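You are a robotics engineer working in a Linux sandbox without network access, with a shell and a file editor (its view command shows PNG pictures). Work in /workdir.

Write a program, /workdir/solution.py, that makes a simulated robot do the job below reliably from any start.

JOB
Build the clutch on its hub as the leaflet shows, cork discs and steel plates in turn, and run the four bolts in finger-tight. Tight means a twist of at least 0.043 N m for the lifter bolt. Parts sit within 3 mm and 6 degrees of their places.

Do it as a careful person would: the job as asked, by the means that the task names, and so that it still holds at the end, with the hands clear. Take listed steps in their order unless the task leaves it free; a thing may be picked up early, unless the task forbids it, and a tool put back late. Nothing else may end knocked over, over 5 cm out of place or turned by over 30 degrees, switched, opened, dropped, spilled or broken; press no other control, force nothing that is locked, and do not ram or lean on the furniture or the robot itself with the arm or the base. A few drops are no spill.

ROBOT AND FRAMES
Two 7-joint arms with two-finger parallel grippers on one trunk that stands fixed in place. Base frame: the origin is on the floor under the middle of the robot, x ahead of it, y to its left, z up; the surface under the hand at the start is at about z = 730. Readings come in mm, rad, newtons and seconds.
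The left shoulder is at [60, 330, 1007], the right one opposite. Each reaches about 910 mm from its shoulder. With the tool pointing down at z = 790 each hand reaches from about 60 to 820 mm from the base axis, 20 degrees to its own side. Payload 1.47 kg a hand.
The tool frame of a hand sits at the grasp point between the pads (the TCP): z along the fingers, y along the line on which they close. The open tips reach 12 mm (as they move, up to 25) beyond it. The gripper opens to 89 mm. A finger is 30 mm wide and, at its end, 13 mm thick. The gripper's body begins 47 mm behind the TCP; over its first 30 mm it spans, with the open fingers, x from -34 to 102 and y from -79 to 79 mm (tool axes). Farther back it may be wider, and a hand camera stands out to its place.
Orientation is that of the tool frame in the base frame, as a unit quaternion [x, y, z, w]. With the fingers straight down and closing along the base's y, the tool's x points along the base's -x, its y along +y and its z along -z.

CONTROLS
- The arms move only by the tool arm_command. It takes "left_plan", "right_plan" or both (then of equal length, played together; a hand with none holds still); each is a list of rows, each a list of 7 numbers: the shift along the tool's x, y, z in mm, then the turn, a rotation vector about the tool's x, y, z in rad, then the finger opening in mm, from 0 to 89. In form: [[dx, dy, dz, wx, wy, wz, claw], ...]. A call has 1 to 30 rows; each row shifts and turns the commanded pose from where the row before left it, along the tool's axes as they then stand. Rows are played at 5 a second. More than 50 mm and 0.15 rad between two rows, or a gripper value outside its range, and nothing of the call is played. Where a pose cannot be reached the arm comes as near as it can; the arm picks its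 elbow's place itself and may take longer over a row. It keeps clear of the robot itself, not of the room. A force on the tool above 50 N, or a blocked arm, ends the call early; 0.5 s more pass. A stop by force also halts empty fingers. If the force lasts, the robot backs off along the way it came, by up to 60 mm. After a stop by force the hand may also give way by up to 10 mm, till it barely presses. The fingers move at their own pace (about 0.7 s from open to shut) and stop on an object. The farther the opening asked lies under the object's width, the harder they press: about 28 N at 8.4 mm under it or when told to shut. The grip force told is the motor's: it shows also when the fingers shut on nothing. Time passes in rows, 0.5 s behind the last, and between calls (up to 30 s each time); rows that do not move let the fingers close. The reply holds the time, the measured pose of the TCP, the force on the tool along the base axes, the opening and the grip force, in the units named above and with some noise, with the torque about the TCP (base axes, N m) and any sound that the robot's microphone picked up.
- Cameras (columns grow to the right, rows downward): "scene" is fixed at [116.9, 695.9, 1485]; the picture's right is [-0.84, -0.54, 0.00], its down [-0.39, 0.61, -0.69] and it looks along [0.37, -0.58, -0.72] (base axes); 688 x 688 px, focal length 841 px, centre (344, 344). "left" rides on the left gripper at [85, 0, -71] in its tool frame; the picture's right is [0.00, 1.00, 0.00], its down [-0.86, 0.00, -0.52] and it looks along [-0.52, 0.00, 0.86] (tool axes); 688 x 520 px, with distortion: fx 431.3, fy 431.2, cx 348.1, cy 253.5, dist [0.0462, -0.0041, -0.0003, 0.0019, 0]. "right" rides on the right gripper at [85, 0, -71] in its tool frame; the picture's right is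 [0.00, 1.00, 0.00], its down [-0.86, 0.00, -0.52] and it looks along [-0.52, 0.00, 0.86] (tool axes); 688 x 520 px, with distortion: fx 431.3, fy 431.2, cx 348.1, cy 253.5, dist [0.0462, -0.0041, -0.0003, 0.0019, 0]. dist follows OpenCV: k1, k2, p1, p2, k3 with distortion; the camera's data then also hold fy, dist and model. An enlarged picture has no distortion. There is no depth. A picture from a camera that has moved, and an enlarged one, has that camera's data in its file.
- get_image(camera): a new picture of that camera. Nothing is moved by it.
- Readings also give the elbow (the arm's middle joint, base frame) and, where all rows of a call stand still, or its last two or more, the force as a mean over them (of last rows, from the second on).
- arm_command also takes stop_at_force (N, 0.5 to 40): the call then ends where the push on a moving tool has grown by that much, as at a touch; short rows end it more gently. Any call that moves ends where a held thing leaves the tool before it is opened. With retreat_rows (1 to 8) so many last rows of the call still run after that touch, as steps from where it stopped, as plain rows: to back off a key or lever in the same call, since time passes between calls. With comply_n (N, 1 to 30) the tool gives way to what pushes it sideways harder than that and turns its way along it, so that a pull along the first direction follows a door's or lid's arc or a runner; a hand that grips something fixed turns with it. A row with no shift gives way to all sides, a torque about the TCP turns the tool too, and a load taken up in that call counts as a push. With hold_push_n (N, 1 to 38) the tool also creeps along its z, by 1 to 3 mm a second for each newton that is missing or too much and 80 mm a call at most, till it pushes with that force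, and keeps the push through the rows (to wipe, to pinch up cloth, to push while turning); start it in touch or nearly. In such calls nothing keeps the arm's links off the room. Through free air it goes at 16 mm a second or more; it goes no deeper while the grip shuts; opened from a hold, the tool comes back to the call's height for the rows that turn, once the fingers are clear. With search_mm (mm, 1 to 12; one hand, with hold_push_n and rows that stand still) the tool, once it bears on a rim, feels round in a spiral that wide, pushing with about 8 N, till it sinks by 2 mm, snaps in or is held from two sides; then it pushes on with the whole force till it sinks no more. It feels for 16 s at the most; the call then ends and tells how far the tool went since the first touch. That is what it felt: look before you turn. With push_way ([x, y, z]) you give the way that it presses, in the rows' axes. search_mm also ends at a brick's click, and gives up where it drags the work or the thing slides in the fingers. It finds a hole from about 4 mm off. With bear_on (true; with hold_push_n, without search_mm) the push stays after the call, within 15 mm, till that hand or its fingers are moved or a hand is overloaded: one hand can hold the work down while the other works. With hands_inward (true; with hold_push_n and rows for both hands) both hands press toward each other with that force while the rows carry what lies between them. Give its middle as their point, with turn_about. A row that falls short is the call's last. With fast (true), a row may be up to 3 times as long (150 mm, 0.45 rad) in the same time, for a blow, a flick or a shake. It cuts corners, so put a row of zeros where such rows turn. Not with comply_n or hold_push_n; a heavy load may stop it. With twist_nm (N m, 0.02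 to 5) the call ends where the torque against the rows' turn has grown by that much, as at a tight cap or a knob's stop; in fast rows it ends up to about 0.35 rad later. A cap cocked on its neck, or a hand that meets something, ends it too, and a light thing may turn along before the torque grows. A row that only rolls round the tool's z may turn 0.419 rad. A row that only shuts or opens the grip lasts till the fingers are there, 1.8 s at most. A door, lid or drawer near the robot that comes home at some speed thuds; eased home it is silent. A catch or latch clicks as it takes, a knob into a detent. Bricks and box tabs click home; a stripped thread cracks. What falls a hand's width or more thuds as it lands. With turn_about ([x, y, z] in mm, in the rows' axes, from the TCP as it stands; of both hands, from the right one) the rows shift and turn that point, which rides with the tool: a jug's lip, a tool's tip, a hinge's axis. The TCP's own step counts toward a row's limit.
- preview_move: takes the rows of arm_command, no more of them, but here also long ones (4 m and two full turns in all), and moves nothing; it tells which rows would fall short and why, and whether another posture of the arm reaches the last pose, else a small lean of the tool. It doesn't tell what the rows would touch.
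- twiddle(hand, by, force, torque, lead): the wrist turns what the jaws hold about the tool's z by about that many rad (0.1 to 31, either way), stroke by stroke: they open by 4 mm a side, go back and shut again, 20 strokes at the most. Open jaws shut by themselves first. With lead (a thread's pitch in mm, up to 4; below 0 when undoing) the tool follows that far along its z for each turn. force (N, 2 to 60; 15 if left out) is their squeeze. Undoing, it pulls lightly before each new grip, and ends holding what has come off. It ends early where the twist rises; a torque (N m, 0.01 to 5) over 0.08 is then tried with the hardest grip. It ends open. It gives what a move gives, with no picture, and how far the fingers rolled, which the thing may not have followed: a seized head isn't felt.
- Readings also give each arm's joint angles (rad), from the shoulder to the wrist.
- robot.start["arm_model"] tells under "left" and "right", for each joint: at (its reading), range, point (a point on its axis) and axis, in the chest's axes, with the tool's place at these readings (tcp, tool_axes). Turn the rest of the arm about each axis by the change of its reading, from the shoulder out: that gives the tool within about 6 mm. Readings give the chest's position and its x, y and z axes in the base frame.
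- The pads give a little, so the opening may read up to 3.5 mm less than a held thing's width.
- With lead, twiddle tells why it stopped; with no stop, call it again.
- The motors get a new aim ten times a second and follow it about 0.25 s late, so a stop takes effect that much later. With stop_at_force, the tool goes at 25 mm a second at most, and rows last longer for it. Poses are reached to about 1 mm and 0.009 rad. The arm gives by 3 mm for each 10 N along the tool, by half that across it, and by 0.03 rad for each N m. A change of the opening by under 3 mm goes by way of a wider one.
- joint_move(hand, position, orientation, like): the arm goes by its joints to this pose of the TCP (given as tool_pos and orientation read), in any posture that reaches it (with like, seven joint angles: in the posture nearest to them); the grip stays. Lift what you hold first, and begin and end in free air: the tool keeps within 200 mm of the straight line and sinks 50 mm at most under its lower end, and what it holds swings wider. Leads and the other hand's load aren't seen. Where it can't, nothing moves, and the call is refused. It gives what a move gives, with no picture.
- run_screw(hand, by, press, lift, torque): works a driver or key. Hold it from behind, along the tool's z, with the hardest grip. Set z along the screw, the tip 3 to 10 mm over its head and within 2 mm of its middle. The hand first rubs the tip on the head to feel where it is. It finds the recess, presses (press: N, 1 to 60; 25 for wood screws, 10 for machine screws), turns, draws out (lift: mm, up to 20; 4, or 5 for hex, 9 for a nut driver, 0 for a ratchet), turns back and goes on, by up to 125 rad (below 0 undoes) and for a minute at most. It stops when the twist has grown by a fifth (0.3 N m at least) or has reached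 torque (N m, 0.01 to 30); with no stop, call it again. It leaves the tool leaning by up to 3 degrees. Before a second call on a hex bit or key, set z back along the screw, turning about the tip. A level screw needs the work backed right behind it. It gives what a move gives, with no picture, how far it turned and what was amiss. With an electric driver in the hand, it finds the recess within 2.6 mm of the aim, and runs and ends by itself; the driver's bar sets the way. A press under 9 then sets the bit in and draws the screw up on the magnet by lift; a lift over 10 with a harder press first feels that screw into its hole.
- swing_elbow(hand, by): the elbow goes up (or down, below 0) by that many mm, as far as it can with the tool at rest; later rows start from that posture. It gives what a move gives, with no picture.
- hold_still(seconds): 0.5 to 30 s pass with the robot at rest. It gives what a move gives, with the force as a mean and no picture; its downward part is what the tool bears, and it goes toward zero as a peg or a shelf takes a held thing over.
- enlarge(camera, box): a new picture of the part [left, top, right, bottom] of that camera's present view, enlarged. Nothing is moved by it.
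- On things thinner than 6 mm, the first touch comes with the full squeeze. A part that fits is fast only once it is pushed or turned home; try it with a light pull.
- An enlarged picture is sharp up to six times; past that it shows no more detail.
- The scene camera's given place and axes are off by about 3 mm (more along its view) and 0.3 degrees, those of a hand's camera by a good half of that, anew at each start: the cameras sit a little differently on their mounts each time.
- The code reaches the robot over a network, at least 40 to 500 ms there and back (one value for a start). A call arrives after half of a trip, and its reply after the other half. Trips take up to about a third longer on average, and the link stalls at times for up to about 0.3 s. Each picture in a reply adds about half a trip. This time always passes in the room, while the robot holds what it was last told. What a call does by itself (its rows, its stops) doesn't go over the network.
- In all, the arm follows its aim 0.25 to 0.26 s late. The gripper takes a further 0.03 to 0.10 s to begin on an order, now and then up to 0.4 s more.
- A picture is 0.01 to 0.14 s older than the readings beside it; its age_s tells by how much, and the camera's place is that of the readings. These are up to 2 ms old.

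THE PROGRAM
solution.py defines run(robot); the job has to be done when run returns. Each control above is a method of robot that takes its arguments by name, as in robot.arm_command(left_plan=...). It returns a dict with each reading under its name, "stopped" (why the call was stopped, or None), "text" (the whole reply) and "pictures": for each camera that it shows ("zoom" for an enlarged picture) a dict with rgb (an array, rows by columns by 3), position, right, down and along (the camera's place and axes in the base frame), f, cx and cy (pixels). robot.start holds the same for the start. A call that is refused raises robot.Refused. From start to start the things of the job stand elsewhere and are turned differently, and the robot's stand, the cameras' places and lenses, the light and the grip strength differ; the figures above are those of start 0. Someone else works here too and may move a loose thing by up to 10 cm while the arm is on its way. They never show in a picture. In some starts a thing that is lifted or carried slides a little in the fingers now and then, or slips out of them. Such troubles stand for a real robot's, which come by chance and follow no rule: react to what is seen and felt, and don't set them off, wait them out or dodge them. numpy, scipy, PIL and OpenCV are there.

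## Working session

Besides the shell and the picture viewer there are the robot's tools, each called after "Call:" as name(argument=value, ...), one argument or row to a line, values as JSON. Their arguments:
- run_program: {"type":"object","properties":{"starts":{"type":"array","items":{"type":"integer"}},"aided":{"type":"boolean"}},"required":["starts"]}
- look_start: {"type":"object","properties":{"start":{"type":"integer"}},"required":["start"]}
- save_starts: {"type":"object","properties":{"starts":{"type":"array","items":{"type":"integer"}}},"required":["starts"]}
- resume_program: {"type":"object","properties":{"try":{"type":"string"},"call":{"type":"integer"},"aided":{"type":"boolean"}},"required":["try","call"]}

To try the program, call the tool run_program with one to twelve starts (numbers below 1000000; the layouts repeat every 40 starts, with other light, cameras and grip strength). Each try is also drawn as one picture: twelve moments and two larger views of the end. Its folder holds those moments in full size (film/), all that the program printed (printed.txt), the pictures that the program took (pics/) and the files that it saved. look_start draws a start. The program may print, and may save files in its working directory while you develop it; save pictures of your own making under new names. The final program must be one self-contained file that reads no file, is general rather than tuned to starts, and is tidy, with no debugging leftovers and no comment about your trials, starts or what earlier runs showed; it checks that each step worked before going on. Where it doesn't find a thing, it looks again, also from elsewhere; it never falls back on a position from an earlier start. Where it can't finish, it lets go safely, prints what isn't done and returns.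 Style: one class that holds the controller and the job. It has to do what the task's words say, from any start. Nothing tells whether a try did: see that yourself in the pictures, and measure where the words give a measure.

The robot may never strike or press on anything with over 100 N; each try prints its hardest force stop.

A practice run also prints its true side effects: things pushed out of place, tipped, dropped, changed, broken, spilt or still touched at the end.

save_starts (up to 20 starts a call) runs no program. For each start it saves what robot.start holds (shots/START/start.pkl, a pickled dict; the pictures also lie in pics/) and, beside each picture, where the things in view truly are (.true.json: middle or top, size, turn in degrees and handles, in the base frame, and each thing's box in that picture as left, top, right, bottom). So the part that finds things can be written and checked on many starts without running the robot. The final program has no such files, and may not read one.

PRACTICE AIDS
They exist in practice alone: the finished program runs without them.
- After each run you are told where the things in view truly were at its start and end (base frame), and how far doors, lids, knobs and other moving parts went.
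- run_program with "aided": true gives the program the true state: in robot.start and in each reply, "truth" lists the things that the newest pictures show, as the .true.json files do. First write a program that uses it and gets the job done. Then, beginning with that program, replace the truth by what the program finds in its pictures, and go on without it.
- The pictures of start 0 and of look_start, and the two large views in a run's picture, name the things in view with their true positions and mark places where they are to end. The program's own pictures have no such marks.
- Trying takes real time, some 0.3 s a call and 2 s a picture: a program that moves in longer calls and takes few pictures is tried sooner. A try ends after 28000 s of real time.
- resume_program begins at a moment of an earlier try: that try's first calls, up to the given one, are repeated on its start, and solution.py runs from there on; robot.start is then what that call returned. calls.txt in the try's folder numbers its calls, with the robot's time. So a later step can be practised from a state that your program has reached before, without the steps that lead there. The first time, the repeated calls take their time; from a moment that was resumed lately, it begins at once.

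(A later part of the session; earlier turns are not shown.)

```bash
cd /workdir; cat src/d_hand.py src/e_room.py src/f_hint.py
```

```text
# ------------------------------------------------------------- hand and arm

CAMERA_WAY = unit([-0.5175, 0, 0.8557])
MOUNT = (np.array([85.0, 0, -71]), np.array([[0, 1, 0], np.cross(CAMERA_WAY, [0, 1, 0]), CAMERA_WAY]).T)
FRAME = np.array([688, 520])
LENS_FOCAL, LENS_CENTRE = 431.3, np.array([348.1, 253.5])
WIDE_OPEN = 89.0


def tip_reach(opening):
    """How far the finger tips stand beyond the tool's origin."""
    return np.sqrt(52.7 ** 2 - (opening / 2 - 9.5) ** 2) - 27.3


def hand_boxes(opening, shut=None):
    """Boxes (low corner, high corner) that the hand fills as it shuts; in its tool frame, fingers first."""
    shut = opening if shut is None else shut
    half, tip = opening / 2, max(tip_reach(opening), tip_reach(shut))
    finger = [((-15.5, shut / 2, tip - 57), (15.5, half + 9.5, tip)),
              ((-15.5, shut / 2, tip - 57), (15.5, half + 12.8, tip - 4)),
              ((-16, half, -95), (16, 44 + 0.82 * half, tip - 35 - half / 2))]
    mirrored = [((x0, -y1, z0), (x1, -y0, z1)) for (x0, y0, z0), (x1, y1, z1) in finger]
    body = [((-38, -52, -160), (38, 52, -46)), ((30, -16, -102), (109, 16, -60)),
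            ((-58, -25, -122), (-30, 25, -80)), ((-48, -48, -290), (48, 48, -160))]
    return np.array([box for pair in zip(finger, mirrored) for box in pair] + body, float)


def box_corners(boxes):
    return np.stack([boxes[..., corner, [0, 1, 2]] for corner in product((0, 1), repeat=3)], -2)


def finger_outline(opening):
    """Places and tangents of the fingers' outline as the hand camera sees it."""
    half, tip = opening / 2, tip_reach(opening)
    rows = []
    for side in (-1, 1):
        rows += [(x, side * half, tip - 1.2, 1, 0, 0) for x in np.arange(-10, 10.1, 1.5)]
        rows += [(-15, side * half, tip - z, 0, 0, 1) for z in np.arange(6, 26, 1.5)]
        rows += [(16, side * (half + 6.8), tip - z, 0, 0, 1) for z in np.arange(5, 17, 1.5)]
        rows += [(15.03, side * (half + y), tip - 1.38, 0, 1, 0) for y in np.arange(3, 6.1, 0.4)]
    rows = np.array(rows)
    return rows[:, :3], rows[:, 3:]


def mount_from_fingers(views, opening):
    """The pose of a hand camera in its tool frame that puts the fingers where these views show them."""
    points, tangents = finger_outline(opening)
    shift = np.zeros(3)
    for search in (2.5, 0.5, 0):
        found = []
        for view in views:
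            view.pose = (MOUNT[0] + shift, MOUNT[1])
            seen = in_sight(view, points)
            pixels, normals, slopes = edge_frames(view, points[seen], tangents[seen], 0)
            found.append((view, pixels, normals, -slopes[:, :3]))
        slopes = np.vstack([item[3] for item in found])
        if search:
            reach = 9 * search * norm(slopes).max() / 3
            profiles = [edge_profiles(*item[:3], reach, reach / 40) for item in found]
            offsets, worth = profiles[0][0], np.minimum(np.vstack([p[1] for p in profiles]), 1)
            trials = np.random.default_rng(0).normal(size=(20000, 3)) * search
            columns = np.rint((trials @ slopes.T - offsets[0]) / (reach / 40)).astype(int)
            scores = worth[np.arange(len(worth)), np.clip(columns, 0, len(offsets) - 1)].mean(1)
            shift = shift + trials[scores.argmax()]
        else:
            offsets, trust = np.hstack([nearest_edges(*item[:3], 4.0) for item in found])
            shift = shift + np.linalg.lstsq(slopes * trust[:, None], offsets * trust, rcond=None)[0]
    return MOUNT[0] + shift, MOUNT[1]


def arm_chain(model, angles):
    """Points and axes of the joints, and the tool's pose, for these joint angles."""
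    origin, axes = model.chest, np.eye(3)
    points, ways = [], []
    for way, point, angle in zip(model.axes, model.points, angles - model.at):
        points.append(axes @ point + origin)
        ways.append(axes @ way)
        step = turn(way * angle)
        origin, axes = origin + axes @ (point - step @ point), axes @ step
    return np.array(points), np.array(ways), compose((origin, axes), model.tool)


def arm_angles(model, pose, lean=0.0):
    """Joint angles for a tool pose with the elbow up and leaning inward by so many mm, or None."""
    wrist = pose[0] - 247 * pose[1][:, 2] - model.shoulder
    if norm(wrist) > 720:
        return None
    bearing = heading(wrist)
    inward = spoke(bearing + 90) * model.side
    angles = np.array([model.side * np.radians(bearing), 0.2, 0, 1.7, 0, 1.5, 0])
    left = arm_chain(model, angles)[2][1].T @ pose[1]
    angles[6] = model.side * np.arctan2(left[1, 0] - left[0, 1], left[0, 0] + left[1, 1])
    for leaning in (False, True) if lean else (False,):
        for _ in range(30):
            points, ways, tool = arm_chain(model, angles)
            if leaning:
                row = np.r_[np.cross(ways[:3], points[3] - points[:3]) @ inward, 0, 0, 0, 0]
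                off = lean - (points[3] - model.shoulder) @ inward
            else:
                row, off = np.eye(7)[2] * 200, -200 * angles[2]
            miss = np.r_[pose[0] - tool[0], 200 * turn_of(pose[1] @ tool[1].T), off]
            if norm(miss) < 0.05:
                break
            slopes = np.vstack([np.cross(ways, tool[0] - points).T, 200 * ways.T, row])
            step = np.linalg.solve(slopes.T @ slopes + 9 * np.eye(7), slopes.T @ miss)
            angles = angles + step * min(1, 0.4 / abs(step).max())
    angles[6] = wrap(angles[6], 2 * np.pi)
    inside = (angles > model.limits[:, 0] + 0.1) & (angles < model.limits[:, 1] - 0.1)
    return angles if norm(miss[:6]) < 0.3 and inside.all() and angles[3] > 0.6 else None


def forearm_edge(points, ways):
    """The least y of the right forearm, whose motor stands out sideways at the elbow."""
    along = unit(points[4] - points[3])
    return min((points[3] - 120 * ways[3])[1] - 32, (points[3] + 100 * along - 100 * ways[3])[1] - 45)


# ------------------------------------------------------------ room and grips
# Obstacles are rows of x, y, z and a radius.

def surface(model):
    """Points spread over a shape, a few mm apart."""
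    points = [model.edges[:, :3]]
    for x, y, inner, outer, bottom, top in model.tubes:
        for radius in np.linspace(inner, outer, int((outer - inner) / 6) + 2):
            levels = int((top - bottom) / 6) + 2 if radius in (inner, outer) else 2
            ring = circle(radius, max(6, int(radius * 1.8)), (x, y))[0]
            points += [ring + z * UP for z in np.linspace(bottom, top, levels)]
    points = np.vstack(points)
    return points[np.unique(np.rint(points / [2, 2, 1]), axis=0, return_index=True)[1]]


SURFACES = {kind: surface(model) for kind, model in SHAPES.items()}
BASE_PLATE = np.mgrid[-56:57:4, -66:67:4, -3:-2].reshape(3, -1).T


def skin(thing):
    return to_world(thing.pose, SURFACES[thing.kind])


def middle(thing):
    return to_world(thing.pose, UP * SHAPES[thing.kind].height / 2)


def balls(points, radius):
    return np.c_[points, np.full(len(points), radius)]


def box_gaps(boxes, points, radii):
    """For each box, how far the nearest ball is from it; below zero if one is inside."""
    low, high = np.float32(boxes.transpose(1, 2, 0)[..., None])
    coordinates = np.ascontiguousarray(points.T[:, None], np.float32)
    outside = np.maximum(low - coordinates, coordinates - high)
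    return (np.sqrt((np.maximum(outside, 0) ** 2).sum(0)) + np.minimum(outside.max(0), 0) - radii).min(1, initial=99.0)


def ball_gap(first, second):
    if not len(first) or not len(second):
        return 99.0
    return (cdist(first[:, :3], second[:, :3]) - first[:, 3:] - second[:, 3]).min()


def arm_balls(points):
    """Balls that fill an arm from the elbow to the wrist."""
    return balls(np.vstack([np.linspace(points[3], points[4], 7), np.linspace(points[4], points[6], 3)[1:]]), 55)


def poses_between(start, end, step):
    """Poses along a straight line, both ends included, at most a step apart."""
    change = change_between(start, end)
    count = int(max(1, np.ceil(norm(change[:3]) / step), np.ceil(norm(change[3:]) / 0.12)))
    return [moved(start, change * k / count) for k in range(count + 1)]


def hand_axes(yaw, lean):
    """Tool axes; a positive lean raises the camera, and at yaw 180 the camera is ahead."""
    return about_z(yaw) @ about_y(lean) @ FINGERS_DOWN


def make_grip(thing, frame, yaw, lean, point, below, width, cost, across=None, play=7.0, squeeze=9.0, least=None):
    """A grip on a point, with the fingers reaching so far below it along the frame's z.

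    The point lies so far across the pads from their middle; left out, it lies over their lowest corner.
    """
    axes, slant = frame @ hand_axes(yaw, lean), np.radians(abs(lean))
    if across is None:
        across = np.sign(lean) * min(below / (2 * np.sin(slant) + 1e-9) - 16, 0)
        back = (below - (16 - abs(across)) * np.sin(slant)) / np.cos(slant)
    else:
        back = below * np.cos(slant)
    pose = (point - axes @ [across, 0, tip_reach(width) - back], axes)
    return Record(local=compose(inverse(thing.pose), pose), way=frame[:, 2], width=width, cost=cost,
                  opening=width + play, claw=width - squeeze,
                  point=to_local(thing.pose, point), below=below, least=below - 1.2 if least is None else least,
                  floored=False)


def rim_grips(thing):
    """Pinches across the rim of a disc or plate, with upright fingers or with their corners.

    The farther the fingers reach past the rim, the surer the grip; the last resort is to feel for what lies under it.
    """
    cork, half = thing.kind == "cork", SHAPES[thing.kind].height / 2
    outer = CORK_TEETH if cork else 51.1
    for lean, reach, cost in ((0, 3, 0), (30, 5, 3), (45, 5, 3), (0, 1.7, 3), (45, 2.7, 6), (0, -0.5, 7), (30, -0.5, 12)):
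        inner, least = 40.1 if lean else 37.3, max(-0.8, reach - 1.2 - 0.5 * thing.failures)
        for angle, side in product(range(15 if lean and not cork else 0, 360, 30), (-90, 90)):
            point = to_world(thing.pose, spoke(float(angle)) * (inner + outer) / 2 + half * UP)
            grip = make_grip(thing, thing.pose[1], angle + side, lean, point, half + reach, outer - inner, cost,
                             None if lean else 0, squeeze=7.5, least=half + least)
            grip.floored = reach < 0
            yield grip


def plate_grips(thing):
    """Pinches across the raised rim of the pressure plate."""
    for angle, side, (rank, lean) in product(range(0, 360, 15), (-90, 90), enumerate((30, 45))):
        point = to_world(thing.pose, spoke(float(angle)) * 41 + 9.5 * UP)
        yield make_grip(thing, thing.pose[1], angle + side, lean, point, 4.0, 23.7, rank, least=1.5)


def star_grips(thing):
    """Grips over two sides of the star plate or over two opposite lobes, reaching past it where they can."""
    point = to_world(thing.pose, 2.5 * UP)
    ways = [(0, 46.4, 0, 0), *((45, 59.6, lean, cost) for lean, cost in ((0, 1), (15, 4), (-15, 5), (30, 5), (45, 6)))]
    for yaw, (aside, width, lean, cost), (below, rank) in product(range(0, 360, 90), ways, ((4.2, 0), (2.6, 1))):
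        yield make_grip(thing, thing.pose[1], yaw + aside, lean, point, below, width, cost + rank, play=8, least=1.7)


def standing_grips(thing):
    """Grips on the upper end of a spring or bolt that stands: its coils, the flats of its head or its shank."""
    head_up = thing.kind == "bolt" and thing.pose[1][2, 2] > 0
    if thing.kind == "spring":
        point, below, width, leans = middle(thing) + 5 * UP, 7, 16, ((30, 0), (15, 1), (42, 2), (0, 3))
    elif head_up:
        point, below, width, leans = to_world(thing.pose, 18.5 * UP), 3.5, 10.5, ((15, 0), (0, 1), (30, 1), (42, 3))
    else:
        point, below, width, leans = to_world(thing.pose, 3.5 * UP), 5, 5.8, ((0, 0), (35, 1), (45, 1))
    frame = thing.pose[1] if head_up else np.eye(3)
    for yaw in range(0, 360, 15):
        askew = head_up * abs(wrap(yaw - 30, 60)) / 15
        for lean, cost in leans:
            yield make_grip(thing, frame, yaw, lean, point, below, width, cost + askew, play=9)
        for lean, across in ((0, -10), (0, 10), (-10, -10), (10, 10)):
            yield make_grip(thing, frame, yaw, lean, point, min(below, 4.5), width, 4 + askew, across, play=9)


def lying_grips(thing):
    """Grips across a spring or bolt that lies or leans, or on its ends; those from far behind let it be stood up."""
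    spring = thing.kind == "spring"
    for way in thing.pose[1][:, 2] * [[1], [-1]]:
        point, width = (middle(thing) + 3.5 * way, 16) if spring else (to_world(thing.pose, 13.6 * UP), 13.5)
        for lean, across, cost in ((60, None, 0.5), (52, None, 0.5), (45, None, 1.5), (35, None, 2), (20, None, 1),
                                   (-20, None, 2), (0, 0, 0), (0, -9, 1), (0, 9, 1), (10, 10, 2), (-10, -10, 2)):
            yield make_grip(thing, np.eye(3), heading(way), lean, point, 5, width, cost, across, play=9.5, least=1)
        for lean, across in ((0, 0), (0, -10), (0, 10), (10, 10), (-10, -10)) if not stands(thing) else ():
            yield make_grip(thing, np.eye(3), heading(way) + 90, lean, middle(thing), 4, 21.5, 4, across, play=9, least=2)


def stands(thing, degrees=37):
    return abs(thing.pose[1][2, 2]) > np.cos(np.radians(degrees))


def grips_on(thing):
    makers = {"cork": rim_grips, "steel": rim_grips, "gold": plate_grips, "star": star_grips}
    if thing.kind in makers:
        return list(makers[thing.kind](thing))
    return [*standing_grips(thing)] * int(stands(thing)) + [*lying_grips(thing)] * (not stands(thing, 10))


def as_load(thing, tool, width):
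    """A thing as it sits in a hand; a spring's axis is taken to point toward the hand."""
    held = compose(inverse(tool), thing.pose)
    if thing.kind == "spring" and held[1][2, 2] > 0:
        held = compose(held, (SHAPES["spring"].height * UP, about_y(180)))
    return Record(kind=thing.kind, held=held, width=width)


def tipping(kind, axes):
    """The rotation vector that takes a part with these axes to the nearest way in which it can rest."""
    tilt = degrees_between(axes[:, 2], UP)
    rests = {"spring": (0, 90, 180), "bolt": (0, 72)}.get(kind, (0,))
    return unit(np.cross(UP, axes[:, 2])) * np.radians(min((rest - tilt for rest in rests), key=abs))


def over_base(hub, point, margin=0.0):
    return (abs(to_local(hub.pose, point)[:2]) < BASE_SIZE + margin).all()


def clear_run(thing, way, obstacles, floor):
    """How far a thing has to be pushed one way till it stands free, or None if it meets something first."""
    points, centre = skin(thing), middle(thing)
    radius = norm((points - centre)[:, :2]).max()
    above = obstacles[obstacles[:, 2] + obstacles[:, 3] > floor + 3.5]
    beside = above[above[:, 2] - above[:, 3] < floor + 15]
    lengths = np.arange(0.0, 84, 4)
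    free, passing = ((cdist((centre + np.outer(lengths, way))[:, :2], group[:, :2]) - group[:, 3]).min(1, initial=99.0)
                     for group in (above, beside))
    unhindered = np.minimum.accumulate(passing) > min(radius - 2, 6, passing[0] - 0.5)
    return min(lengths[unhindered & (lengths > 12) & (free > radius + 1.5)], default=None)


def shoves_for(thing, obstacles, hub):
    """Pushes with the side of one slanting finger of the open hand, or of both fingers shut.

    The finger lands a little way out, goes in behind the thing till its tip is past the middle, and moves sideways.
    """
    points, centre = skin(thing), middle(thing)
    on_base = over_base(hub, centre)
    floor = BASE_TOP if on_base else points[:, 2].min()
    for angle in range(0, 360, 10):
        way = spoke(float(angle))
        length = clear_run(thing, way, obstacles, floor)
        if length is None:
            continue
        drops = on_base and not over_base(hub, centre + length * way, -3)
        behind = centre - way * (((centre - points) @ way).max() + 20.5)
        level = BASE_TOP if over_base(hub, behind, 15) else floor
        for side, flip, bite, (rank, slope) in product((-90, 90), (-1, 1), (10, 8, 6, 4, 2), enumerate(SLOPES)):
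            ahead, slant, opening = spoke(angle + side + 0.0), np.radians(slope), WIDE_OPEN * (slope < 50)
            along = ahead * np.cos(slant) - UP * np.sin(slant)
            axes = np.c_[flip * way, np.cross(along, flip * way), along]
            tip = np.r_[(behind + bite * ahead)[:2], level + 1 + max([9.5, 12.8] * np.cos([slant]) - [0, 4] * np.sin([slant]))]
            start = (tip - axes @ [0, -np.sign(axes[2, 1]) * opening / 2, tip_reach(opening)], axes)
            cost = (length / 25 + 0.3 * rank + 1.5 * (slope < 25) + 0.15 * (9 - bite) ** 2 + 3 * max(0, -way[0])
                    + 1.5 * drops + 4 * (level > points[:, 2].max() - 4))
            yield Record(start=start, inward=12 * ahead * (slope < 40), bite=bite, way=way, length=length + 6,
                         opening=opening, cost=cost)


def stops_of(shove):
    """Poses along a shove: the push first, then the ways in and out."""
    (position, axes), push = shove.start, shove.length * shove.way
    offsets = [*np.linspace(0 * push, push, 7), *(end - shove.inward - back * axes[:, 2]
                                                  for end in (push, 0 * push) for back in (0, 20, DRAW_BACK))]
    return [(position + offset, axes) for offset in offsets]


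# ------------------------------------------------------------------ finding
# The bench is mapped on a grid. A tint is the logarithm of red and of blue against green.

CELL = 2.0
GRID = np.moveaxis(np.mgrid[150:1000:CELL, -760:620:CELL], 0, -1)
PART_LEVEL = TABLE + 13
TINTS = {"wood": (0.2, -0.29), "grey": (0.05, -0.08), "yellow": (0.26, -0.54), "green": (-0.2, -0.22),
         "blue": (-0.13, 0.13), "navy": (-0.2, 0.42), "red": (0.62, -0.14)}
# How a loose part may lie: its tilt, the step between the headings to try and the doubt in its tilt, in degrees.
LIES = {"cork": [(0, 360, 6)], "steel": [(0, 360, 6)], "gold": [(0, 360, 6)], "star": [(0, 360, 7), (18, 60, 7)],
        "spring": [(0, 360, 2), (90, 30, 6), (45, 60, 15)],
        "bolt": [(0, 360, 2), (180, 360, 2), (72, 30, 6), (100, 30, 6), (18, 60, 6), (40, 60, 12)]}


def disc(radius):
    size = 2 * int(radius / CELL) + 1
    return cv2.getStructuringElement(cv2.MORPH_ELLIPSE, (size, size))


def opened(mask, radius):
    return cv2.morphologyEx(mask.astype(np.uint8), cv2.MORPH_OPEN, disc(radius)) > 0


def closed(mask, radius):
    return ~opened(~mask, radius)


def cells_of(points):
    cells = np.rint((np.reshape(points, (-1, 3))[:, :2] - GRID[0, 0]) / CELL).astype(int)
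    return tuple(np.clip(cells, 0, np.array(GRID.shape[:2]) - 1).T)


def footprint(points, margin):
    """The cells within a margin of these points."""
    mask = np.zeros(GRID.shape[:2], np.uint8)
    mask[cells_of(points)] = 1
    return cv2.dilate(mask, disc(margin)) > 0


def plan_of(view, z):
    """A view laid on the grid at a height: its colours, its edges, and which surface each cell seems to be.

    An edge is a complex number with twice its direction as the phase.
    """
    pixels = project(view, np.dstack([GRID, np.full(GRID.shape[:2], z)]))
    blur = round(max(0.8, 0.6 * pixels_per_mm(view, on_level(view, view.centre, z))), 1)
    image, shown = sample(log_image(view, blur), pixels), sample(view.free, pixels, cv2.BORDER_CONSTANT) > 0
    colour = np.log(np.exp(image) - 19)
    tint = colour[..., [0, 2]] - colour[..., [1]]
    woody = shown & (norm(tint - TINTS["wood"]) < 0.15)
    if woody.sum() > 500:
        tint += TINTS["wood"] - np.median(tint[woody], 0)
    labels = np.argmin([norm(tint - np.float32(reference)) for reference in TINTS.values()], 0)
    dx, dy = (cv2.Sobel(image, cv2.CV_32F, a, b) / 4 for a, b in ((0, 1), (1, 0)))
    edges = ((dx + 1j * dy) ** 2).sum(-1)
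    edges *= cv2.erode(shown.astype(np.uint8), disc(CELL)) / (abs(edges) + 0.15 ** 2)
    return Record(view=view, z=z, light=image.mean(-1), tint=tint, shown=shown, edges=edges,
                  **{name: shown & (labels == k) for k, name in enumerate(TINTS)})


def explained_by(plan, things, margin):
    """The cells on which these things appear."""
    points = np.vstack([np.zeros((0, 3))] + [skin(thing) for thing in things])
    return footprint(on_level(plan.view, project(plan.view, points), plan.z), margin)


def ground_in(plan, things):
    """For each cell the height of the bench, a board or a rib; ribs show as thin light lines."""
    bare = plan.shown & ~explained_by(plan, things, 3)
    painted, wooden = (cv2.GaussianBlur(np.float32(mask & bare), (0, 0), 2)
                       for mask in (plan.yellow | plan.green | plan.blue | plan.navy, plan.wood))
    board = painted > wooden
    lines = cv2.morphologyEx(np.where(bare, plan.light, plan.light.max()), cv2.MORPH_TOPHAT, disc(4)) * bare
    lines = np.uint8(lines > np.where(cv2.erode(np.uint8(board), disc(4)), 0.06, 0.16))
    _, labels, sizes, _ = cv2.connectedComponentsWithStats(lines)
    ribs = cv2.dilate(lines * (sizes[labels, cv2.CC_STAT_AREA] > 5), disc(2)) > 0
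    return np.select([ribs, board], [RIB_TOP, BOARD_TOP], TABLE)


def on_circles(values, radii, width, waves=0):
    """For each cell, the mean of the values on circles round it, weighted by a wave along them."""
    offsets = np.add.outer(np.arange(-36, 37), 1j * np.arange(-36, 37)) * CELL
    band = sum(np.exp(-0.5 * ((abs(offsets) - radius) / width) ** 2) / radius for radius in radii)
    kernel = band / band.sum() * np.exp(1j * waves * np.angle(offsets))
    parts = (np.real, np.imag) if waves else (np.real,)
    return sum(cv2.filter2D(np.float32(part(values)), -1, np.float32(part(kernel))) for part in parts)


def peaks_of(plan, response, least, apart):
    cells = np.nonzero((response > least) & (response >= cv2.dilate(response, disc(apart))))
    log('peaks', np.c_[GRID[cells], 100 * response[cells]].round().astype(int).tolist()[:12])  #D
    return [np.r_[cell, plan.z] for cell in GRID[cells][np.argsort(-response[cells])]]


def hub_hints(plan):
    """Middles of grey discs with red round them, most likely first."""
    return peaks_of(plan, on_circles(plan.red, (62,), 4) * on_circles(plan.grey, (12, 28, 42), 5), 0.08, 30)


def round_hints(plan, things, allowed):
    """Middles of what may be plates (two circles) or cork discs (a reddish band) other than these things."""
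    new = plan.shown & ~explained_by(plan, things, 3)
    redness = cv2.morphologyEx(cv2.blur(plan.tint @ np.float32([1, 0.5]), (2, 2)), cv2.MORPH_TOPHAT, disc(10))
    edges, band = plan.edges * new, np.minimum(redness / 0.16, 1) * new
    response = np.max([on_circles(edges, (40.4, 51), 1.6, 2), on_circles(edges, (31, 54.5), 1.6, 2),
                       on_circles(band, (45.5,), 2) - on_circles(band, (33, 58), 2)], 0)
    return peaks_of(plan, response * allowed, 0.27, 6)


def star_hints(plan, allowed):
    """Middles of dark rings the size of the star plate's bearing with metal round them."""
    darkness = on_circles(plan.light, (13,), 1) - on_circles(plan.light, (8,), 1)
    return peaks_of(plan, darkness * on_circles(plan.grey, (4, 8, 11), 1.5) * allowed, 0.36, 16)


def patch_hints(plan, things, allowed, kind):
    """Middles of patches with the colour and size of a spring or bolt; the things begin with the hub."""
    base = norm(GRID - on_level(plan.view, project(plan.view, things[0].pose[0]), plan.z)[:2]) < FLANGE
    if kind == "spring":
        mask = closed((plan.navy | plan.blue & base) & ~explained_by(plan, things[1:], 3), 8)
    else:
        mask = opened((plan.grey | plan.wood & base) & ~explained_by(plan, things, 4), CELL)
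    glints = base | (plan.light > min(np.median(plan.light[plan.shown]) + 0.3, 5.55)) | (kind == "spring")
    count, labels = cv2.connectedComponents((mask & allowed).astype(np.uint8))
    patches = sorted((np.nonzero(labels == label) for label in range(1, count)), key=lambda cells: -len(cells[0]))
    return [np.r_[GRID[cells].mean(0), plan.z] for cells in patches
            if 8 <= len(cells[0]) <= 350 and plan.light[cells].std() > 0.05 and glints[cells].any()]


def first_guess(view, kind, axes, point, floor, covers):
    """The pose on a floor at which what shows of a part appears in the direction of a point."""
    points, pixel = SURFACES[kind][::3] @ axes.T, project(view, point)
    lift = floor - points[:, 2].min()
    origin = np.r_[on_level(view, pixel, lift + points[:, 2].mean())[:2] - points[:, :2].mean(0), lift]
    for _ in range(3 if kind in SLIM else 0):
        shown = (points + origin)[~behind_things(points + origin, view, covers[:1])]
        if len(shown):
            origin += 0.8 * (on_level(view, pixel, shown[:, 2].mean()) - shown.mean(0))
    return origin, axes


def bolts_by_thread(view, point, floor, covers):
    """Fits of a lying bolt with its shank where a view shows a thread near a point."""
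    patch, strength, way = max(((*thread_in(view, point, way, 19, 12), way) for way in spoke(np.arange(0.0, 180, 10))),
                               key=lambda found: found[1].max())
    pixel = project(view, np.average(patch, (0, 1), np.dstack([np.maximum(strength - 0.7 * strength.max(), 0)] * 3)))
    for angle, tilt in product((0, 180), (72, 103)) if strength.max() > 0.38 else ():
        axes = about_z(heading(way) + angle) @ about_y(tilt)
        shank = on_level(view, pixel, floor - (SURFACES["bolt"] @ axes[2]).min() + SHANK * axes[2, 2])
        yield fit(view, "bolt", (shank - SHANK * axes[:, 2], axes), spread(1.2, 2, 4, 6), covers, True)


def recognise(view, point, kinds, floor, covers):
    """The part of one of these kinds that a view shows best in the direction of a point; the covers begin with the hub."""
    ray = np.r_[(view.pose[0] - point) / (view.pose[0] - point)[2], 0, 0, 0]
    sheltered = kinds[0] in SLIM and norm((point - covers[0].pose[0])[:2]) < FLANGE
    threaded = bolts_by_thread(view, point, floor, covers) if kinds == ("bolt",) else ()
    fits = [(found.score + found.proof - 0.07 - 0.25 * sheltered, found) for found in threaded]
    for kind in kinds:
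        for tilt, step, doubt in LIES[kind]:
            prior = spread(2.5, 0.7, doubt, 0.4 * step if 20 < tilt < 160 else 3) + 4.5 ** 2 * np.outer(ray, ray)
            depths = (0, 3, 6, 9) if sheltered and kind == "bolt" and not tilt else (0,)
            for angle, deeper in product(range(0, 180 if tilt == 90 else 360, step), depths):
                origin, axes = first_guess(view, kind, about_z(angle) @ about_y(tilt), point, floor, covers)
                guess = (origin - deeper * unit(ray[:3] * [1, 1, 0]), axes)
                found = fit(view, kind, guess, spread(1.8, 1, doubt, 3) if deeper else prior, covers, True)
                fits.append((found.score + found.proof - 0.012 * doubt - 0.25 * (sheltered and tilt > 30), found))
            best = max(fits, key=itemgetter(0))[1]
            if convincing(best, 0.2):
                return best
    return best


def ring_by_colour(view, pose, covers):
    """Whether the ring that a view shows at a pose is of cork or of steel."""
    band = to_world(pose, circle(45.7, 60)[0] + 2.5 * UP)
    red, green, _ = sample(log_image(view), project(view, band)).T
    shown = in_sight(view, band) & ~behind_things(band, view, covers)
    return "cork" if (shown * np.sign(red - green - 0.17)).sum() > 0 else "steel"


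def lies_on(upper, lower):
    """Whether one thing lies over a part of another."""
    if upper is lower or norm(middle(upper) - middle(lower)) > SHAPES[upper.kind].radius + SHAPES[lower.kind].radius:
        return False
    tops, bottoms = skin(upper), skin(lower)
    first, second = np.nonzero(cdist(tops[:, :2], bottoms[:, :2]) < 1.5)
    return len(first) > 12 and (tops[first, 2] - bottoms[second, 2]).mean() > 0
```

```bash
cd /workdir; cat src/m_core.py src/n_travel.py
```

```text
# ------------------------------------------------------------------ the job

class Clutch:
    """Drives the robot and builds the clutch."""

    def __init__(self, robot):
        self.robot = robot
        self.state = dict(robot.start)
        self.arms = {hand: self.read_arm(hand) for hand in HANDS}
        self.aim = {hand: self.measured(hand) for hand in HANDS}
        self.claw = {hand: self.opening(hand) for hand in HANDS}
        self.mount = {hand: MOUNT for hand in HANDS}
        self.bench_edge = -487.0
        self.leaflet = np.zeros((0, 4))
        self.bench = np.zeros(GRID.shape[:2], np.uint8)
        self.area = self.bench > 0
        self.ground = np.full(GRID.shape[:2], TABLE)
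        self.tried, self.setbacks = [], []
        self.hub, self.sightings = None, []
        self.loose, self.built = [], []
        self.load = dict.fromkeys(HANDS)

    # -------------------------------------------------------------- readings

    def read_arm(self, hand):
        model = self.state["arm_model"][hand]
        chest, points = np.array(self.state["chest position"], float), np.array(model["point"], float)
        return Record(chest=chest, points=points, axes=unit(model["axis"]), at=np.array(model["at"]),
                      limits=np.array(model["range"]), shoulder=chest + points[0],
                      tool=(np.array(model["tcp"]), np.array(model["tool_axes"]).T),
                      side=1 if hand == "right" else -1)

    def call(self, control, **arguments):
        reply = getattr(self.robot, control)(**arguments)
        self.state.update(reply)
        return reply

    def measured(self, hand):
        return (np.array(self.state[hand + "_tool_pos"], float),
                Rotation.from_quat(self.state[hand + "_orientation"]).as_matrix())

    def opening(self, hand):
        return float(np.clip(self.state[hand + "_opening"], 0, WIDE_OPEN))

    def tool(self, hand):
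        """Best guess of the tool's pose: the reading and the aim each err by about as much."""
        change = change_between(self.aim[hand], self.measured(hand))
        return moved(self.aim[hand], change * (0.55 if norm(change[:3]) < 3 else 1))

    # ---------------------------------------------------------------- motion

    def play(self, hand, rows, **options):
        """Plays rows; tells whether they ran to their end."""
        rows = [[float(value) for value in row] for row in rows]
        reply = self.call("arm_command", **{hand + "_plan": rows}, **options)
        for row in rows:
            self.aim[hand] = compose(self.aim[hand], (row[:3], turn(row[3:6])))
        gave_way = "hold_push_n" in options or "comply_n" in options
        if reply["stopped"] or gave_way or norm(self.aim[hand][0] - self.measured(hand)[0]) > 8:
            self.aim[hand] = self.measured(hand)
        return not reply["stopped"]

    def follow(self, hand, poses, **options):
        """Moves the tool through poses, a row for each."""
        steps = [compose(inverse(a), b) for a, b in zip([self.aim[hand], *poses], poses)]
        rows = [[*shift, *turn_of(axes), self.claw[hand]] for shift, axes in steps]
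        return all(self.play(hand, rows[k:k + 30], **options) for k in range(0, len(rows), 30))

    def slide(self, hand, pose, step=20.0, **options):
        """Moves the tool along a straight line, so many mm a row."""
        return self.follow(hand, poses_between(self.aim[hand], pose, step)[1:], **options)

    def shift(self, hand, offset, step=20.0, **options):
        return self.slide(hand, (self.aim[hand][0] + offset, self.aim[hand][1]), step, **options)

    def set_claw(self, hand, opening, rows=1):
        self.claw[hand] = float(np.clip(opening, 0, WIDE_OPEN))
        self.play(hand, [[0, 0, 0, 0, 0, 0, self.claw[hand]]] * rows)

    def press(self, hand, force, way=-UP, rows=5, **options):
        """Creeps on along a way until the tool pushes with a force."""
        self.play(hand, [[0, 0, 0, 0, 0, 0, self.claw[hand]]] * rows, hold_push_n=force,
                  push_way=(way @ self.aim[hand][1]).tolist(), **options)

    def posture(self, hand, pose):
        """Joint angles that reach a pose and keep the arm off the wall, or None."""
        for lean in (0, 25, 50, 80):
            angles = arm_angles(self.arms[hand], pose, lean)
            if angles is None or hand == "left":
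                return angles
            if forearm_edge(*arm_chain(self.arms[hand], angles)[:2]) > self.bench_edge:
                return angles
        return None

    def swing_to(self, hand, pose, angles, splits=3):
        """A move by the joints, split up if it is refused; tells whether it got there."""
        try:
            reply = self.call("joint_move", hand=hand, position=pose[0].tolist(), like=angles.tolist(),
                              orientation=Rotation.from_matrix(pose[1]).as_quat().tolist())
        except self.robot.Refused as refusal:
            log('REFUSED', refusal)  #D
            between = 0.6 * self.joints(hand) + 0.4 * angles
            return (splits > 0 and self.swing_to(hand, arm_chain(self.arms[hand], between)[2], between, splits - 1)
                    and self.swing_to(hand, pose, angles, splits - 1))
        arrived = not reply["stopped"] and norm(self.measured(hand)[0] - pose[0]) < 6
        self.aim[hand] = pose if arrived else self.measured(hand)
        return arrived

    # -------------------------------------------------------------- pictures

    def picture(self, hand, box=(0, 0, *FRAME)):
        reply = self.call("enlarge", camera=hand, box=[int(side) for side in box])
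        view = make_view(reply["pictures"]["zoom"])
        view.hand, view.tool = hand, self.tool(hand)
        view.pose = compose(view.tool, self.mount[hand])
        return view

    def look(self, hand, points=None, margin=8.0):
        """A picture, enlarged to these points and a margin in mm, with the fingers masked out."""
        box = (0, 0, *FRAME)
        if points is not None:
            local = to_local(compose(self.tool(hand), self.mount[hand]), np.atleast_2d(points))
            depth = np.maximum(local[:, 2:], 30)
            pixels, pad = LENS_CENTRE + LENS_FOCAL * local[:, :2] / depth, LENS_FOCAL * margin / depth
            low, high = (np.clip(corner, 0, FRAME) for corner in ((pixels - pad).min(0), (pixels + pad).max(0)))
            size = FRAME * min(1, max(*((high - low) / FRAME), 0.17))
            corner = np.clip((low + high - size) / 2, 0, FRAME - size)
            box = (*corner, *(corner + size))
        view = self.picture(hand, box)
        for block in hand_boxes(self.opening(hand))[:6]:
            corners = project(view, to_world(view.tool, box_corners(block + [[-0.5], [0.5]])))
            cv2.fillConvexPoly(view.free, cv2.convexHull(np.rint(corners).astype(np.int32)), 0)
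        return view

    def calibrate(self, hand):
        """Finds where the camera really sits on its hand, from the open fingers in its picture."""
        views = [self.picture(hand, (left, 248, left + 360, 520)) for left in (0, 328)]
        self.mount[hand] = mount_from_fingers(views, WIDE_OPEN - 0.1)

    # ---------------------------------------------------------------- travel

    def joints(self, hand):
        return np.array(self.state[hand + "_joint angles"], float)

    def surroundings(self, *left_out):
        """All that stands on the bench."""
        things = without([self.hub, *self.built, *self.loose], *left_out) if self.hub else []
        base = [balls(to_world(self.hub.pose, BASE_PLATE), 3)] if self.hub else []
        return np.vstack([self.leaflet, *base] + [balls(skin(thing), 0) for thing in things])

    def obstacles(self, hand):
        """All that a hand must keep clear of, the other arm included."""
        other = other_than(hand)
        points, _, tool = arm_chain(self.arms[other], self.joints(other))
        others_hand = to_world(tool, [(0, 0, -20), (0, -35, -70), (0, 35, -70), (55, 0, -80), (0, 0, -140)])
        return np.vstack([self.surroundings(), arm_balls(points) + [0, 0, 0, 20], balls(others_hand, 70)])

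    def room(self, pose, obstacles, opening, shut=None, floor=RIB_TOP + 4):
        """The least clearance of a hand at this pose; its body needs more than its fingers."""
        boxes = hand_boxes(opening, shut)
        local = to_local(pose, obstacles[:, :3])
        near = norm(local - [20, 0, -120]) < 200 + obstacles[:, 3]
        corners = to_world(pose, box_corners(boxes))
        gaps = np.minimum(box_gaps(boxes, local[near], obstacles[near, 3]),
                          corners[..., 1].min(1) - self.bench_edge + 14)
        return min(gaps[:4].min(), gaps[4:6].min() - 2, gaps[6:].min() - 5, corners[4:, :, 2].min() - floor)

    def arm_room(self, hand, angles, obstacles):
        points, ways, _ = arm_chain(self.arms[hand], angles)
        links = arm_balls(points)
        other_shoulder = self.arms[other_than(hand)].shoulder[:2] * [1, 0.8]
        gap = min(ball_gap(links, obstacles[obstacles[:, 2] > TABLE + 45]), links[:, 2].min() - TABLE - 85,
                  norm(links[-3:, :2] - other_shoulder).min() - 160)
        if hand == "right":
            gap = min(gap, forearm_edge(points, ways) - self.bench_edge + 5, links[:, 1].min() - 50 - self.bench_edge)
        return gap

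    def strain(self, hand, pose, obstacles, per_radian=0.0):
        """How awkward a pose is for an arm, with a cost for the way there; None where the arm cannot take it."""
        angles = self.posture(hand, pose)
        if (angles is None or angles[3] > 2.9 or abs(angles[5]) < 0.2 or abs(angles[6]) > 2.6
                or self.arm_room(hand, angles, obstacles) < 0):
            return None
        return (max(0, abs(angles[6]) - 1.6) + max(0, abs(angles[4]) - 1.0) + 8 * max(0, 0.4 - abs(angles[5]))
                + 4 * max(0, 1.0 - angles[3]) + 3 * max(0, angles[3] - 2.7) + 2 * abs(angles[2])
                + per_radian * abs(angles - self.joints(hand)).max())

    def load_points(self, hand, pose):
        load = self.load[hand]
        return to_world(compose(pose, load.held), SURFACES[load.kind][::5]) if load else np.zeros((0, 3))

    def lowest(self, hand, pose):
        corners = to_world(pose, box_corners(hand_boxes(self.opening(hand)))).reshape(-1, 3)
        return np.vstack([corners, self.load_points(hand, pose)])[:, 2].min()

    def lifted(self, hand, pose):
        return pose[0] + UP * max(0, CRUISE - self.lowest(hand, pose)), pose[1]

    def way_is_clear(self, hand, postures, obstacles):
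        """Whether an arm that goes through these postures draws away from all that is near and meets nothing."""
        poses = [arm_chain(self.arms[hand], angles)[2] for angles in postures]
        changes = np.array([change_between(poses[0], pose) for pose in poses])
        steps = np.diff(changes, axis=0, prepend=0)
        gone = np.cumsum(norm(steps[:, :3]) + 100 * norm(steps[:, 3:]))
        rooms = []
        for angles, pose in zip(postures, poses):
            carried = self.load_points(hand, pose)
            gaps = [self.room(pose, obstacles, self.opening(hand)), self.arm_room(hand, angles, obstacles) + 12]
            if len(carried):
                near = obstacles[norm(obstacles[:, :3] - carried.mean(0)) < 80 + obstacles[:, 3]]
                gaps += [ball_gap(balls(carried, 0), near), carried[:, 1].min() - self.bench_edge + 14]
            rooms.append(min(gaps))

        def keeps(values, enough, slope):
            ramps = np.minimum(values[0] + slope * gone, values[-1] + slope * (gone[-1] - gone))
            return (values >= np.minimum(enough, ramps - 2)).all()

        if norm(changes[:, :2]).max() < 8 and norm(changes[:, 3:]).max() < 0.1:
            return keeps(rooms, 2, 0)
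        return keeps(rooms, 10, 0.1) and keeps([self.lowest(hand, pose) for pose in poses], TABLE + 50, 0.6)

    def swing_is_clear(self, hand, start, end, obstacles):
        count = int(max(norm(change_between(*(arm_chain(self.arms[hand], angles)[2] for angles in (start, end)))[:3]),
                        250 * abs(end - start).max()) / 22)
        return self.way_is_clear(hand, np.linspace(start, end, count + 3), obstacles)

    def line_is_clear(self, hand, start, end, obstacles):
        postures = [arm_angles(self.arms[hand], pose) for pose in poses_between(start, end, 25)]
        return (all(angles is not None and abs(angles[6]) < 2.7 for angles in postures)
                and abs(np.diff(postures, axis=0)).max() < 0.7 and self.arm_room(hand, postures[-1], obstacles) > 0
                and self.way_is_clear(hand, postures, obstacles))

    def ready_pose(self, hand):
        return np.array([430, 470 if hand == "left" else self.bench_edge + 170, 1000.0]), hand_axes(180, 0)

    def rest_pose(self, hand):
        """A pose so high that the other arm can work under it."""
        return self.ready_pose(hand)[0] + [120, 0, 250], hand_axes(180, 45)

    def rise(self, hand):
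        """Lifts the tool straight up; unfolds the arm if it is cramped, and lifts the elbow if it has sunk."""
        self.slide(hand, self.lifted(hand, self.aim[hand]))
        if self.joints(hand)[3] > 2.75:
            outward = unit((self.aim[hand][0] - self.arms[hand].shoulder) * [1, 1, 0])
            self.shift(hand, 60 * outward + 20 * UP, stop_at_force=8)
        if abs(self.joints(hand)[2]) > 0.6:
            self.call("swing_elbow", hand=hand, by=300)
            log('ELBOW', np.degrees(self.joints(hand)).round())  #D

    def carry(self, hand, pose):
        """Takes the load to a pose along straight lines, without swinging it; tells whether it got there."""
        stops = [self.aim[hand], self.lifted(hand, self.aim[hand]), self.lifted(hand, pose), pose]
        legs, obstacles = list(zip(stops, stops[1:])), self.obstacles(hand)
        return (all(self.line_is_clear(hand, *leg, obstacles) for leg in legs)
                and not log('carry', hand, pose[0])  #D
                and self.follow(hand, [step for leg in legs for step in poses_between(*leg, 25)[1:]])
                and norm(self.measured(hand)[0] - pose[0]) < 6)

    def swing_by_route(self, hand, pose):
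        obstacles, over, ready = self.obstacles(hand), self.lifted(hand, pose), self.ready_pose(hand)
        high = self.lifted(hand, self.aim[hand])
        halfway, above = ((high[0] + over[0]) / 2 + [-40, 0, 80], ready[1]), (high[0] + 100 * UP, high[1])
        for route in ([], [over], [high], [high, over], [high, halfway, over], [above, over], [high, ready, over],
                      [above, ready, over]):
            route = [stop for stop in route if min(norm(change_between(stop, end)) for end in (self.aim[hand], pose)) > 1e-3]
            postures = [self.joints(hand)] + [self.posture(hand, stop) for stop in (*route, pose)]
            if all(angles is not None for angles in postures) and all(
                    self.swing_is_clear(hand, a, b, obstacles) for a, b in zip(postures, postures[1:])):
                log('travel', hand, len(route), pose[0], np.degrees(postures[-1]).round())  #D
                return all(self.swing_to(hand, stop, angles) for stop, angles in zip((*route, pose), postures[1:]))
        return False

    def travel(self, hand, pose):
        """Takes the tool, with its load if it has one, to a pose by a clear route; tells whether it got there."""
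        if self.load[hand] and self.carry(hand, pose):
            return True
        if not self.has_lost(hand) and self.swing_by_route(hand, pose):
            return True
        if self.has_lost(hand):
            return False
        log('RISE', hand, np.degrees(self.joints(hand)).round())  #D
        self.rise(hand)
        arrived = self.swing_by_route(hand, pose)
        if not arrived: log('NO TRAVEL', hand, pose[0], pose[1][:, 2], pose[1][:, 0])  #D
        return arrived

    def rest(self, hand):
        if norm(self.aim[hand][0] - self.rest_pose(hand)[0]) > 10:
            self.travel(hand, self.rest_pose(hand))

    def make_way_for(self, hand):
        self.rest(other_than(hand))

    def hands_for(self, point):
        return HANDS if point[1] > 0 else HANDS[::-1]

    def viewpoints(self, hand, point, distance, slope, bearings, obstacles):
        """Poses from which a camera sees a point at one elevation, each with its cost."""
        for bearing, roll in product(bearings[:1] if slope == 90 else bearings, range(0, 360, 30)):
            eye = point + distance * (about_z(bearing) @ about_y(-slope))[:, 0]
            camera = swing(-UP, point - eye) @ about_z(roll) @ about_x(180 - 9)
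            pose = compose((eye, camera), inverse(self.mount[hand]))
            if degrees_between(pose[1][:, 2], -UP) < 78 and self.lowest(hand, pose) > TABLE + 45:
                strain = self.strain(hand, pose, obstacles, 0.5)
                if strain is not None and self.room(pose, obstacles, WIDE_OPEN, self.opening(hand)) > 12:
                    yield strain, pose

    def view_from(self, hand, point, distance, slopes=(90, 75, 62), bearings=range(0, 360, 45)):
        """Takes a camera to where it sees a point from one of these elevations and bearings."""
        self.make_way_for(hand)
        obstacles, choices, tries = self.obstacles(hand), [], 4
        for slope in slopes:
            choices = [(cost - 2.5, pose) for cost, pose in choices]
            choices += self.viewpoints(hand, point, distance, slope, bearings, obstacles)
            choices.sort(key=itemgetter(0))
            while tries and choices and (choices[0][0] < 3 or slope == slopes[-1]):
                if self.travel(hand, choices.pop(0)[1]):
                    if self.opening(hand) < WIDE_OPEN - 2:
                        self.set_claw(hand, WIDE_OPEN)
                    return True
                tries -= 1
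        return False
```

```bash
cd /workdir; cat src/o_find.py
```

```text
    # --------------------------------------------------------------- looking

    def covers_of(self, thing):
        return without([self.hub, *self.built, *self.loose], thing)

    def is_hidden(self, hand, tool, thing):
        """Whether the hub hides most of a thing from the camera of a hand at this pose."""
        camera = Record(pose=compose(tool, self.mount[hand]))
        return behind_things(skin(thing), camera, [self.hub, *self.built]).mean() > 0.6 and not self.is_on_hub(thing)

    def see_again(self, hand, thing, doubt):
        """Fits a thing anew where it is thought to be; tells whether it is there, as far as can be seen."""
        if self.is_hidden(hand, self.tool(hand), thing):
            log('  blind')  #D
            return True
        view = self.look(hand, skin(thing), 5 + 2 * np.sqrt(doubt[0, 0]))
        found = fit(view, thing.kind, thing.pose, doubt, self.covers_of(thing))
        log('  again', desc(found), 'moved', change_between(thing.pose, found.pose)[:3])  #D
        if convincing(found):
            thing.pose, thing.doubt = found.pose, found.doubt + camera_doubt(view, found)
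        return convincing(found)

    def find_hub(self):
        """Looks over the bench for the hub; tells whether it is found."""
        for x, y in ((470, -110), (470, 130), (470, -290), (640, -110), (640, 130), (340, 0)):
            hand = self.hands_for((x, y))[0]
            if self.view_from(hand, np.array([x, y, TABLE]), OVERVIEW):
                for point in hub_hints(plan_of(self.look(hand), BASE_TOP + 15))[:3]:
                    view = self.look(hand, point, 95)
                    foot = on_level(view, project(view, point), BASE_TOP + FLANGE_TOP) - FLANGE_TOP * UP
                    hub = max((fit(view, "hub", (foot, about_z(yaw)), spread(5, 1, 0.3, 5)) for yaw in (0, -15, 15)),
                              key=attrgetter("score"))
                    log('hub', desc(hub))  #D
                    if hub.score > LIKELY:
                        self.hub = hub
                        return True
        return False

    def see_hub(self, hand, view):
        """The hub and what is on it as this camera places them; while it is bare, the sighting is kept."""
        hub = self.hub
        if in_sight(view, skin(hub)).mean() > 0.6:
            found = fit(self.look(hand, skin(hub)), "hub", hub.pose, spread(2.5, 2, 0.3, 0.6), self.built)
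            log('  hub', desc(found))  #D
            hub = found if found.score > LIKELY else hub
        if hub is not self.hub and not self.built:
            self.sightings.append((*hub.pose[0][:2], heading(hub.pose[1][:, 0]), pixels_per_mm(view, hub.pose[0]) ** 2))
            x, y, yaw = np.average(np.array(self.sightings)[:, :3], 0, [row[3] for row in self.sightings])
            self.hub.pose = (np.array([x, y, BASE_TOP]), about_z(yaw))
        shift = compose(hub.pose, inverse(self.hub.pose))
        return [hub] + [Record(kind=part.kind, pose=compose(shift, part.pose)) for part in self.built]

    def map_bench(self, plan):
        """Adds to the map of the bench, and from it finds the edge by the wall and the foot of the leaflet."""
        ground = opened(plan.wood | plan.yellow | plan.green | plan.blue, 4).astype(np.uint8)
        outlines = cv2.findContours(ground, cv2.RETR_EXTERNAL, cv2.CHAIN_APPROX_SIMPLE)[0]
        cv2.drawContours(self.bench, [line for line in outlines if cv2.contourArea(line) > 2000], -1, 1, cv2.FILLED)
        offset = GRID - self.hub.pose[0][:2]
        inside = ((offset > WORK_AREA[0]) & (offset < WORK_AREA[1])).all(-1)
        rows, columns = ((self.bench * inside).sum(axis) > 40 for axis in (1, 0))
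        self.bench_edge = min([self.bench_edge, *GRID[0, columns, 1]])
        beyond = np.cumsum(opened(self.bench == 0, 16) & (offset[..., 0] > 265), 0) > 0
        self.area = cv2.erode(np.uint8(np.outer(rows, columns) & ~beyond), disc(8)) > 0
        feet = GRID[beyond.argmax(0), np.arange(GRID.shape[1])][beyond.any(0) & inside.any(0)][::7]
        self.leaflet = np.array([(x + 8 + 0.4 * z, y, TABLE + z, 12) for x, y in feet for z in range(0, 300, 15)
                                 if x < self.hub.pose[0][0] + WORK_AREA[1][0] - 40]).reshape(-1, 4)

    def note(self, hand, point, kinds, fixed):
        """Looks closely at a hint, and lists the part that is there if it is a new one."""
        view = self.look(hand, point, SHAPES[kinds[0]].radius + 18)
        floor = BASE_TOP if over_base(self.hub, point) or kinds[0] not in SLIM else TABLE + 3
        found = recognise(view, point, kinds, floor, fixed + (self.loose if kinds == ROUND else []))
        log('  hint', kinds[0], point[:2], 'proof %.2f' % found.proof, desc(found))  #D
        if not convincing(found, 0.17 if found.kind == "star" else 0.06):
            return
        wide = found.kind in ROUND
        taken = [middle(other) for other in self.loose + fixed[1:] if (other.kind in ROUND) == wide]
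        taken += [] if wide else [to_world(fixed[0].pose, (*screw, 3)) for screw in SCREWS]
        apart = norm(project(view, np.reshape(taken, (-1, 3))) - project(view, middle(found)))
        if (apart > (3 if wide else 8) * pixels_per_mm(view, point)).all():
            found.doubt, found.failures = found.doubt + camera_doubt(view, found), 0
            self.loose.append(found)
            log('NEW', desc(found))  #D

    def take_stock(self, hand, centre, reach):
        """Brings the list of loose parts up to date, as far as the camera sees them round a point."""
        view = self.look(hand)
        fixed = self.see_hub(hand, view) if norm((self.hub.pose[0] - centre)[:2]) < reach + 70 else [self.hub, *self.built]
        from_above = view.pose[1][2, 2] < -0.75
        if from_above:
            self.map_bench(plan_of(view, TABLE))
        for thing in list(self.loose):
            points = skin(thing)
            shown = (in_sight(view, points) & ~behind_things(points, view, fixed)).mean()
            if shown > 0.6 and norm((middle(thing) - centre)[:2]) < reach:
                if not self.see_again(hand, thing, thing.doubt + camera_doubt(view, thing)) and shown > 0.8:
                    self.loose = without(self.loose, thing)
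                    log('GONE', desc(thing))  #D
        plan = plan_of(view, PART_LEVEL)
        if from_above:
            self.ground = np.where(plan.shown, ground_in(plan, fixed + self.loose), self.ground)
        allowed = self.area & (norm(GRID - centre[:2]) < reach) & (cv2.erode(np.uint8(plan.shown), disc(6)) > 0)
        unseen = allowed & (cv2.erode(np.uint8(plan.shown), disc(20)) > 0) & from_above
        for _ in range(12):
            hints = round_hints(plan, fixed + self.loose, unseen)
            if not hints:
                break
            unseen &= ~footprint(hints[0], 8)
            self.note(hand, hints[0], ROUND, fixed)
        if self.lacks("star"):
            for point in star_hints(plan, allowed & ~explained_by(plan, fixed + self.of_kind("gold"), 6))[:2]:
                self.note(hand, point, ("star",), fixed)
        for kind in filter(self.lacks, SLIM):
            for point in patch_hints(plan, fixed + self.loose, allowed, kind)[:8]:
                self.note(hand, point, (kind,), fixed)

    def inspect(self, point, distance, slopes=(90, 75, 62), bearings=range(0, 360, 45)):
        """Takes stock round a point with whichever camera can get there."""
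        for hand in self.hands_for(point):
            if self.view_from(hand, point, distance, slopes, bearings):
                log('inspect', hand, point, distance, slopes)  #D
                self.take_stock(hand, point, 0.6 * distance)
                return

    def stations(self):
        """Points that cover the work area, those on the right of the hub first."""
        offsets = [(-20, -110), (205, -110), (205, -345), (-20, -345), (-20, 125), (205, 125), (205, 360), (-20, 360)]
        return [np.r_[self.hub.pose[0][:2] + offset, TABLE] for offset in offsets]

    def peek_under(self, bearing):
        """Takes stock of what lies under the hub's flange on one side."""
        point = self.hub.pose[0] + 25 * spoke(float(bearing)) + 8 * UP
        self.inspect(point, 210, (33, 40), (bearing, bearing - 20, bearing + 20))

    def survey(self):
        for point in self.stations():
            self.inspect(point, OVERVIEW)
        for bearing in (135, 225, 315, 45):
            self.peek_under(bearing)

    def of_kind(self, kind):
        return [thing for thing in self.loose if thing.kind == kind]

    def lacks(self, kind):
        """Whether fewer parts of a kind are known than are still to be fitted."""
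        return len(self.of_kind(kind)) < sum(name == kind for name, _ in STEPS[len(self.built):])

    def search(self, kind, count):
        """Looks round, and again from elsewhere, till so many parts of a kind are known; tells whether they are."""
        looks = [partial(self.inspect, self.hub.pose[0], 300)]
        looks += [partial(self.peek_under, bearing) for bearing in range(0, 360, 60) if kind in SLIM]
        looks += [partial(self.inspect, point, distance, slopes)
                  for distance, slopes in ((OVERVIEW, (90, 75)), (320, (58, 70))) for point in self.stations()]
        while looks and len(self.of_kind(kind)) < count:
            looks.pop(0)()
        return len(self.of_kind(kind)) >= count
```

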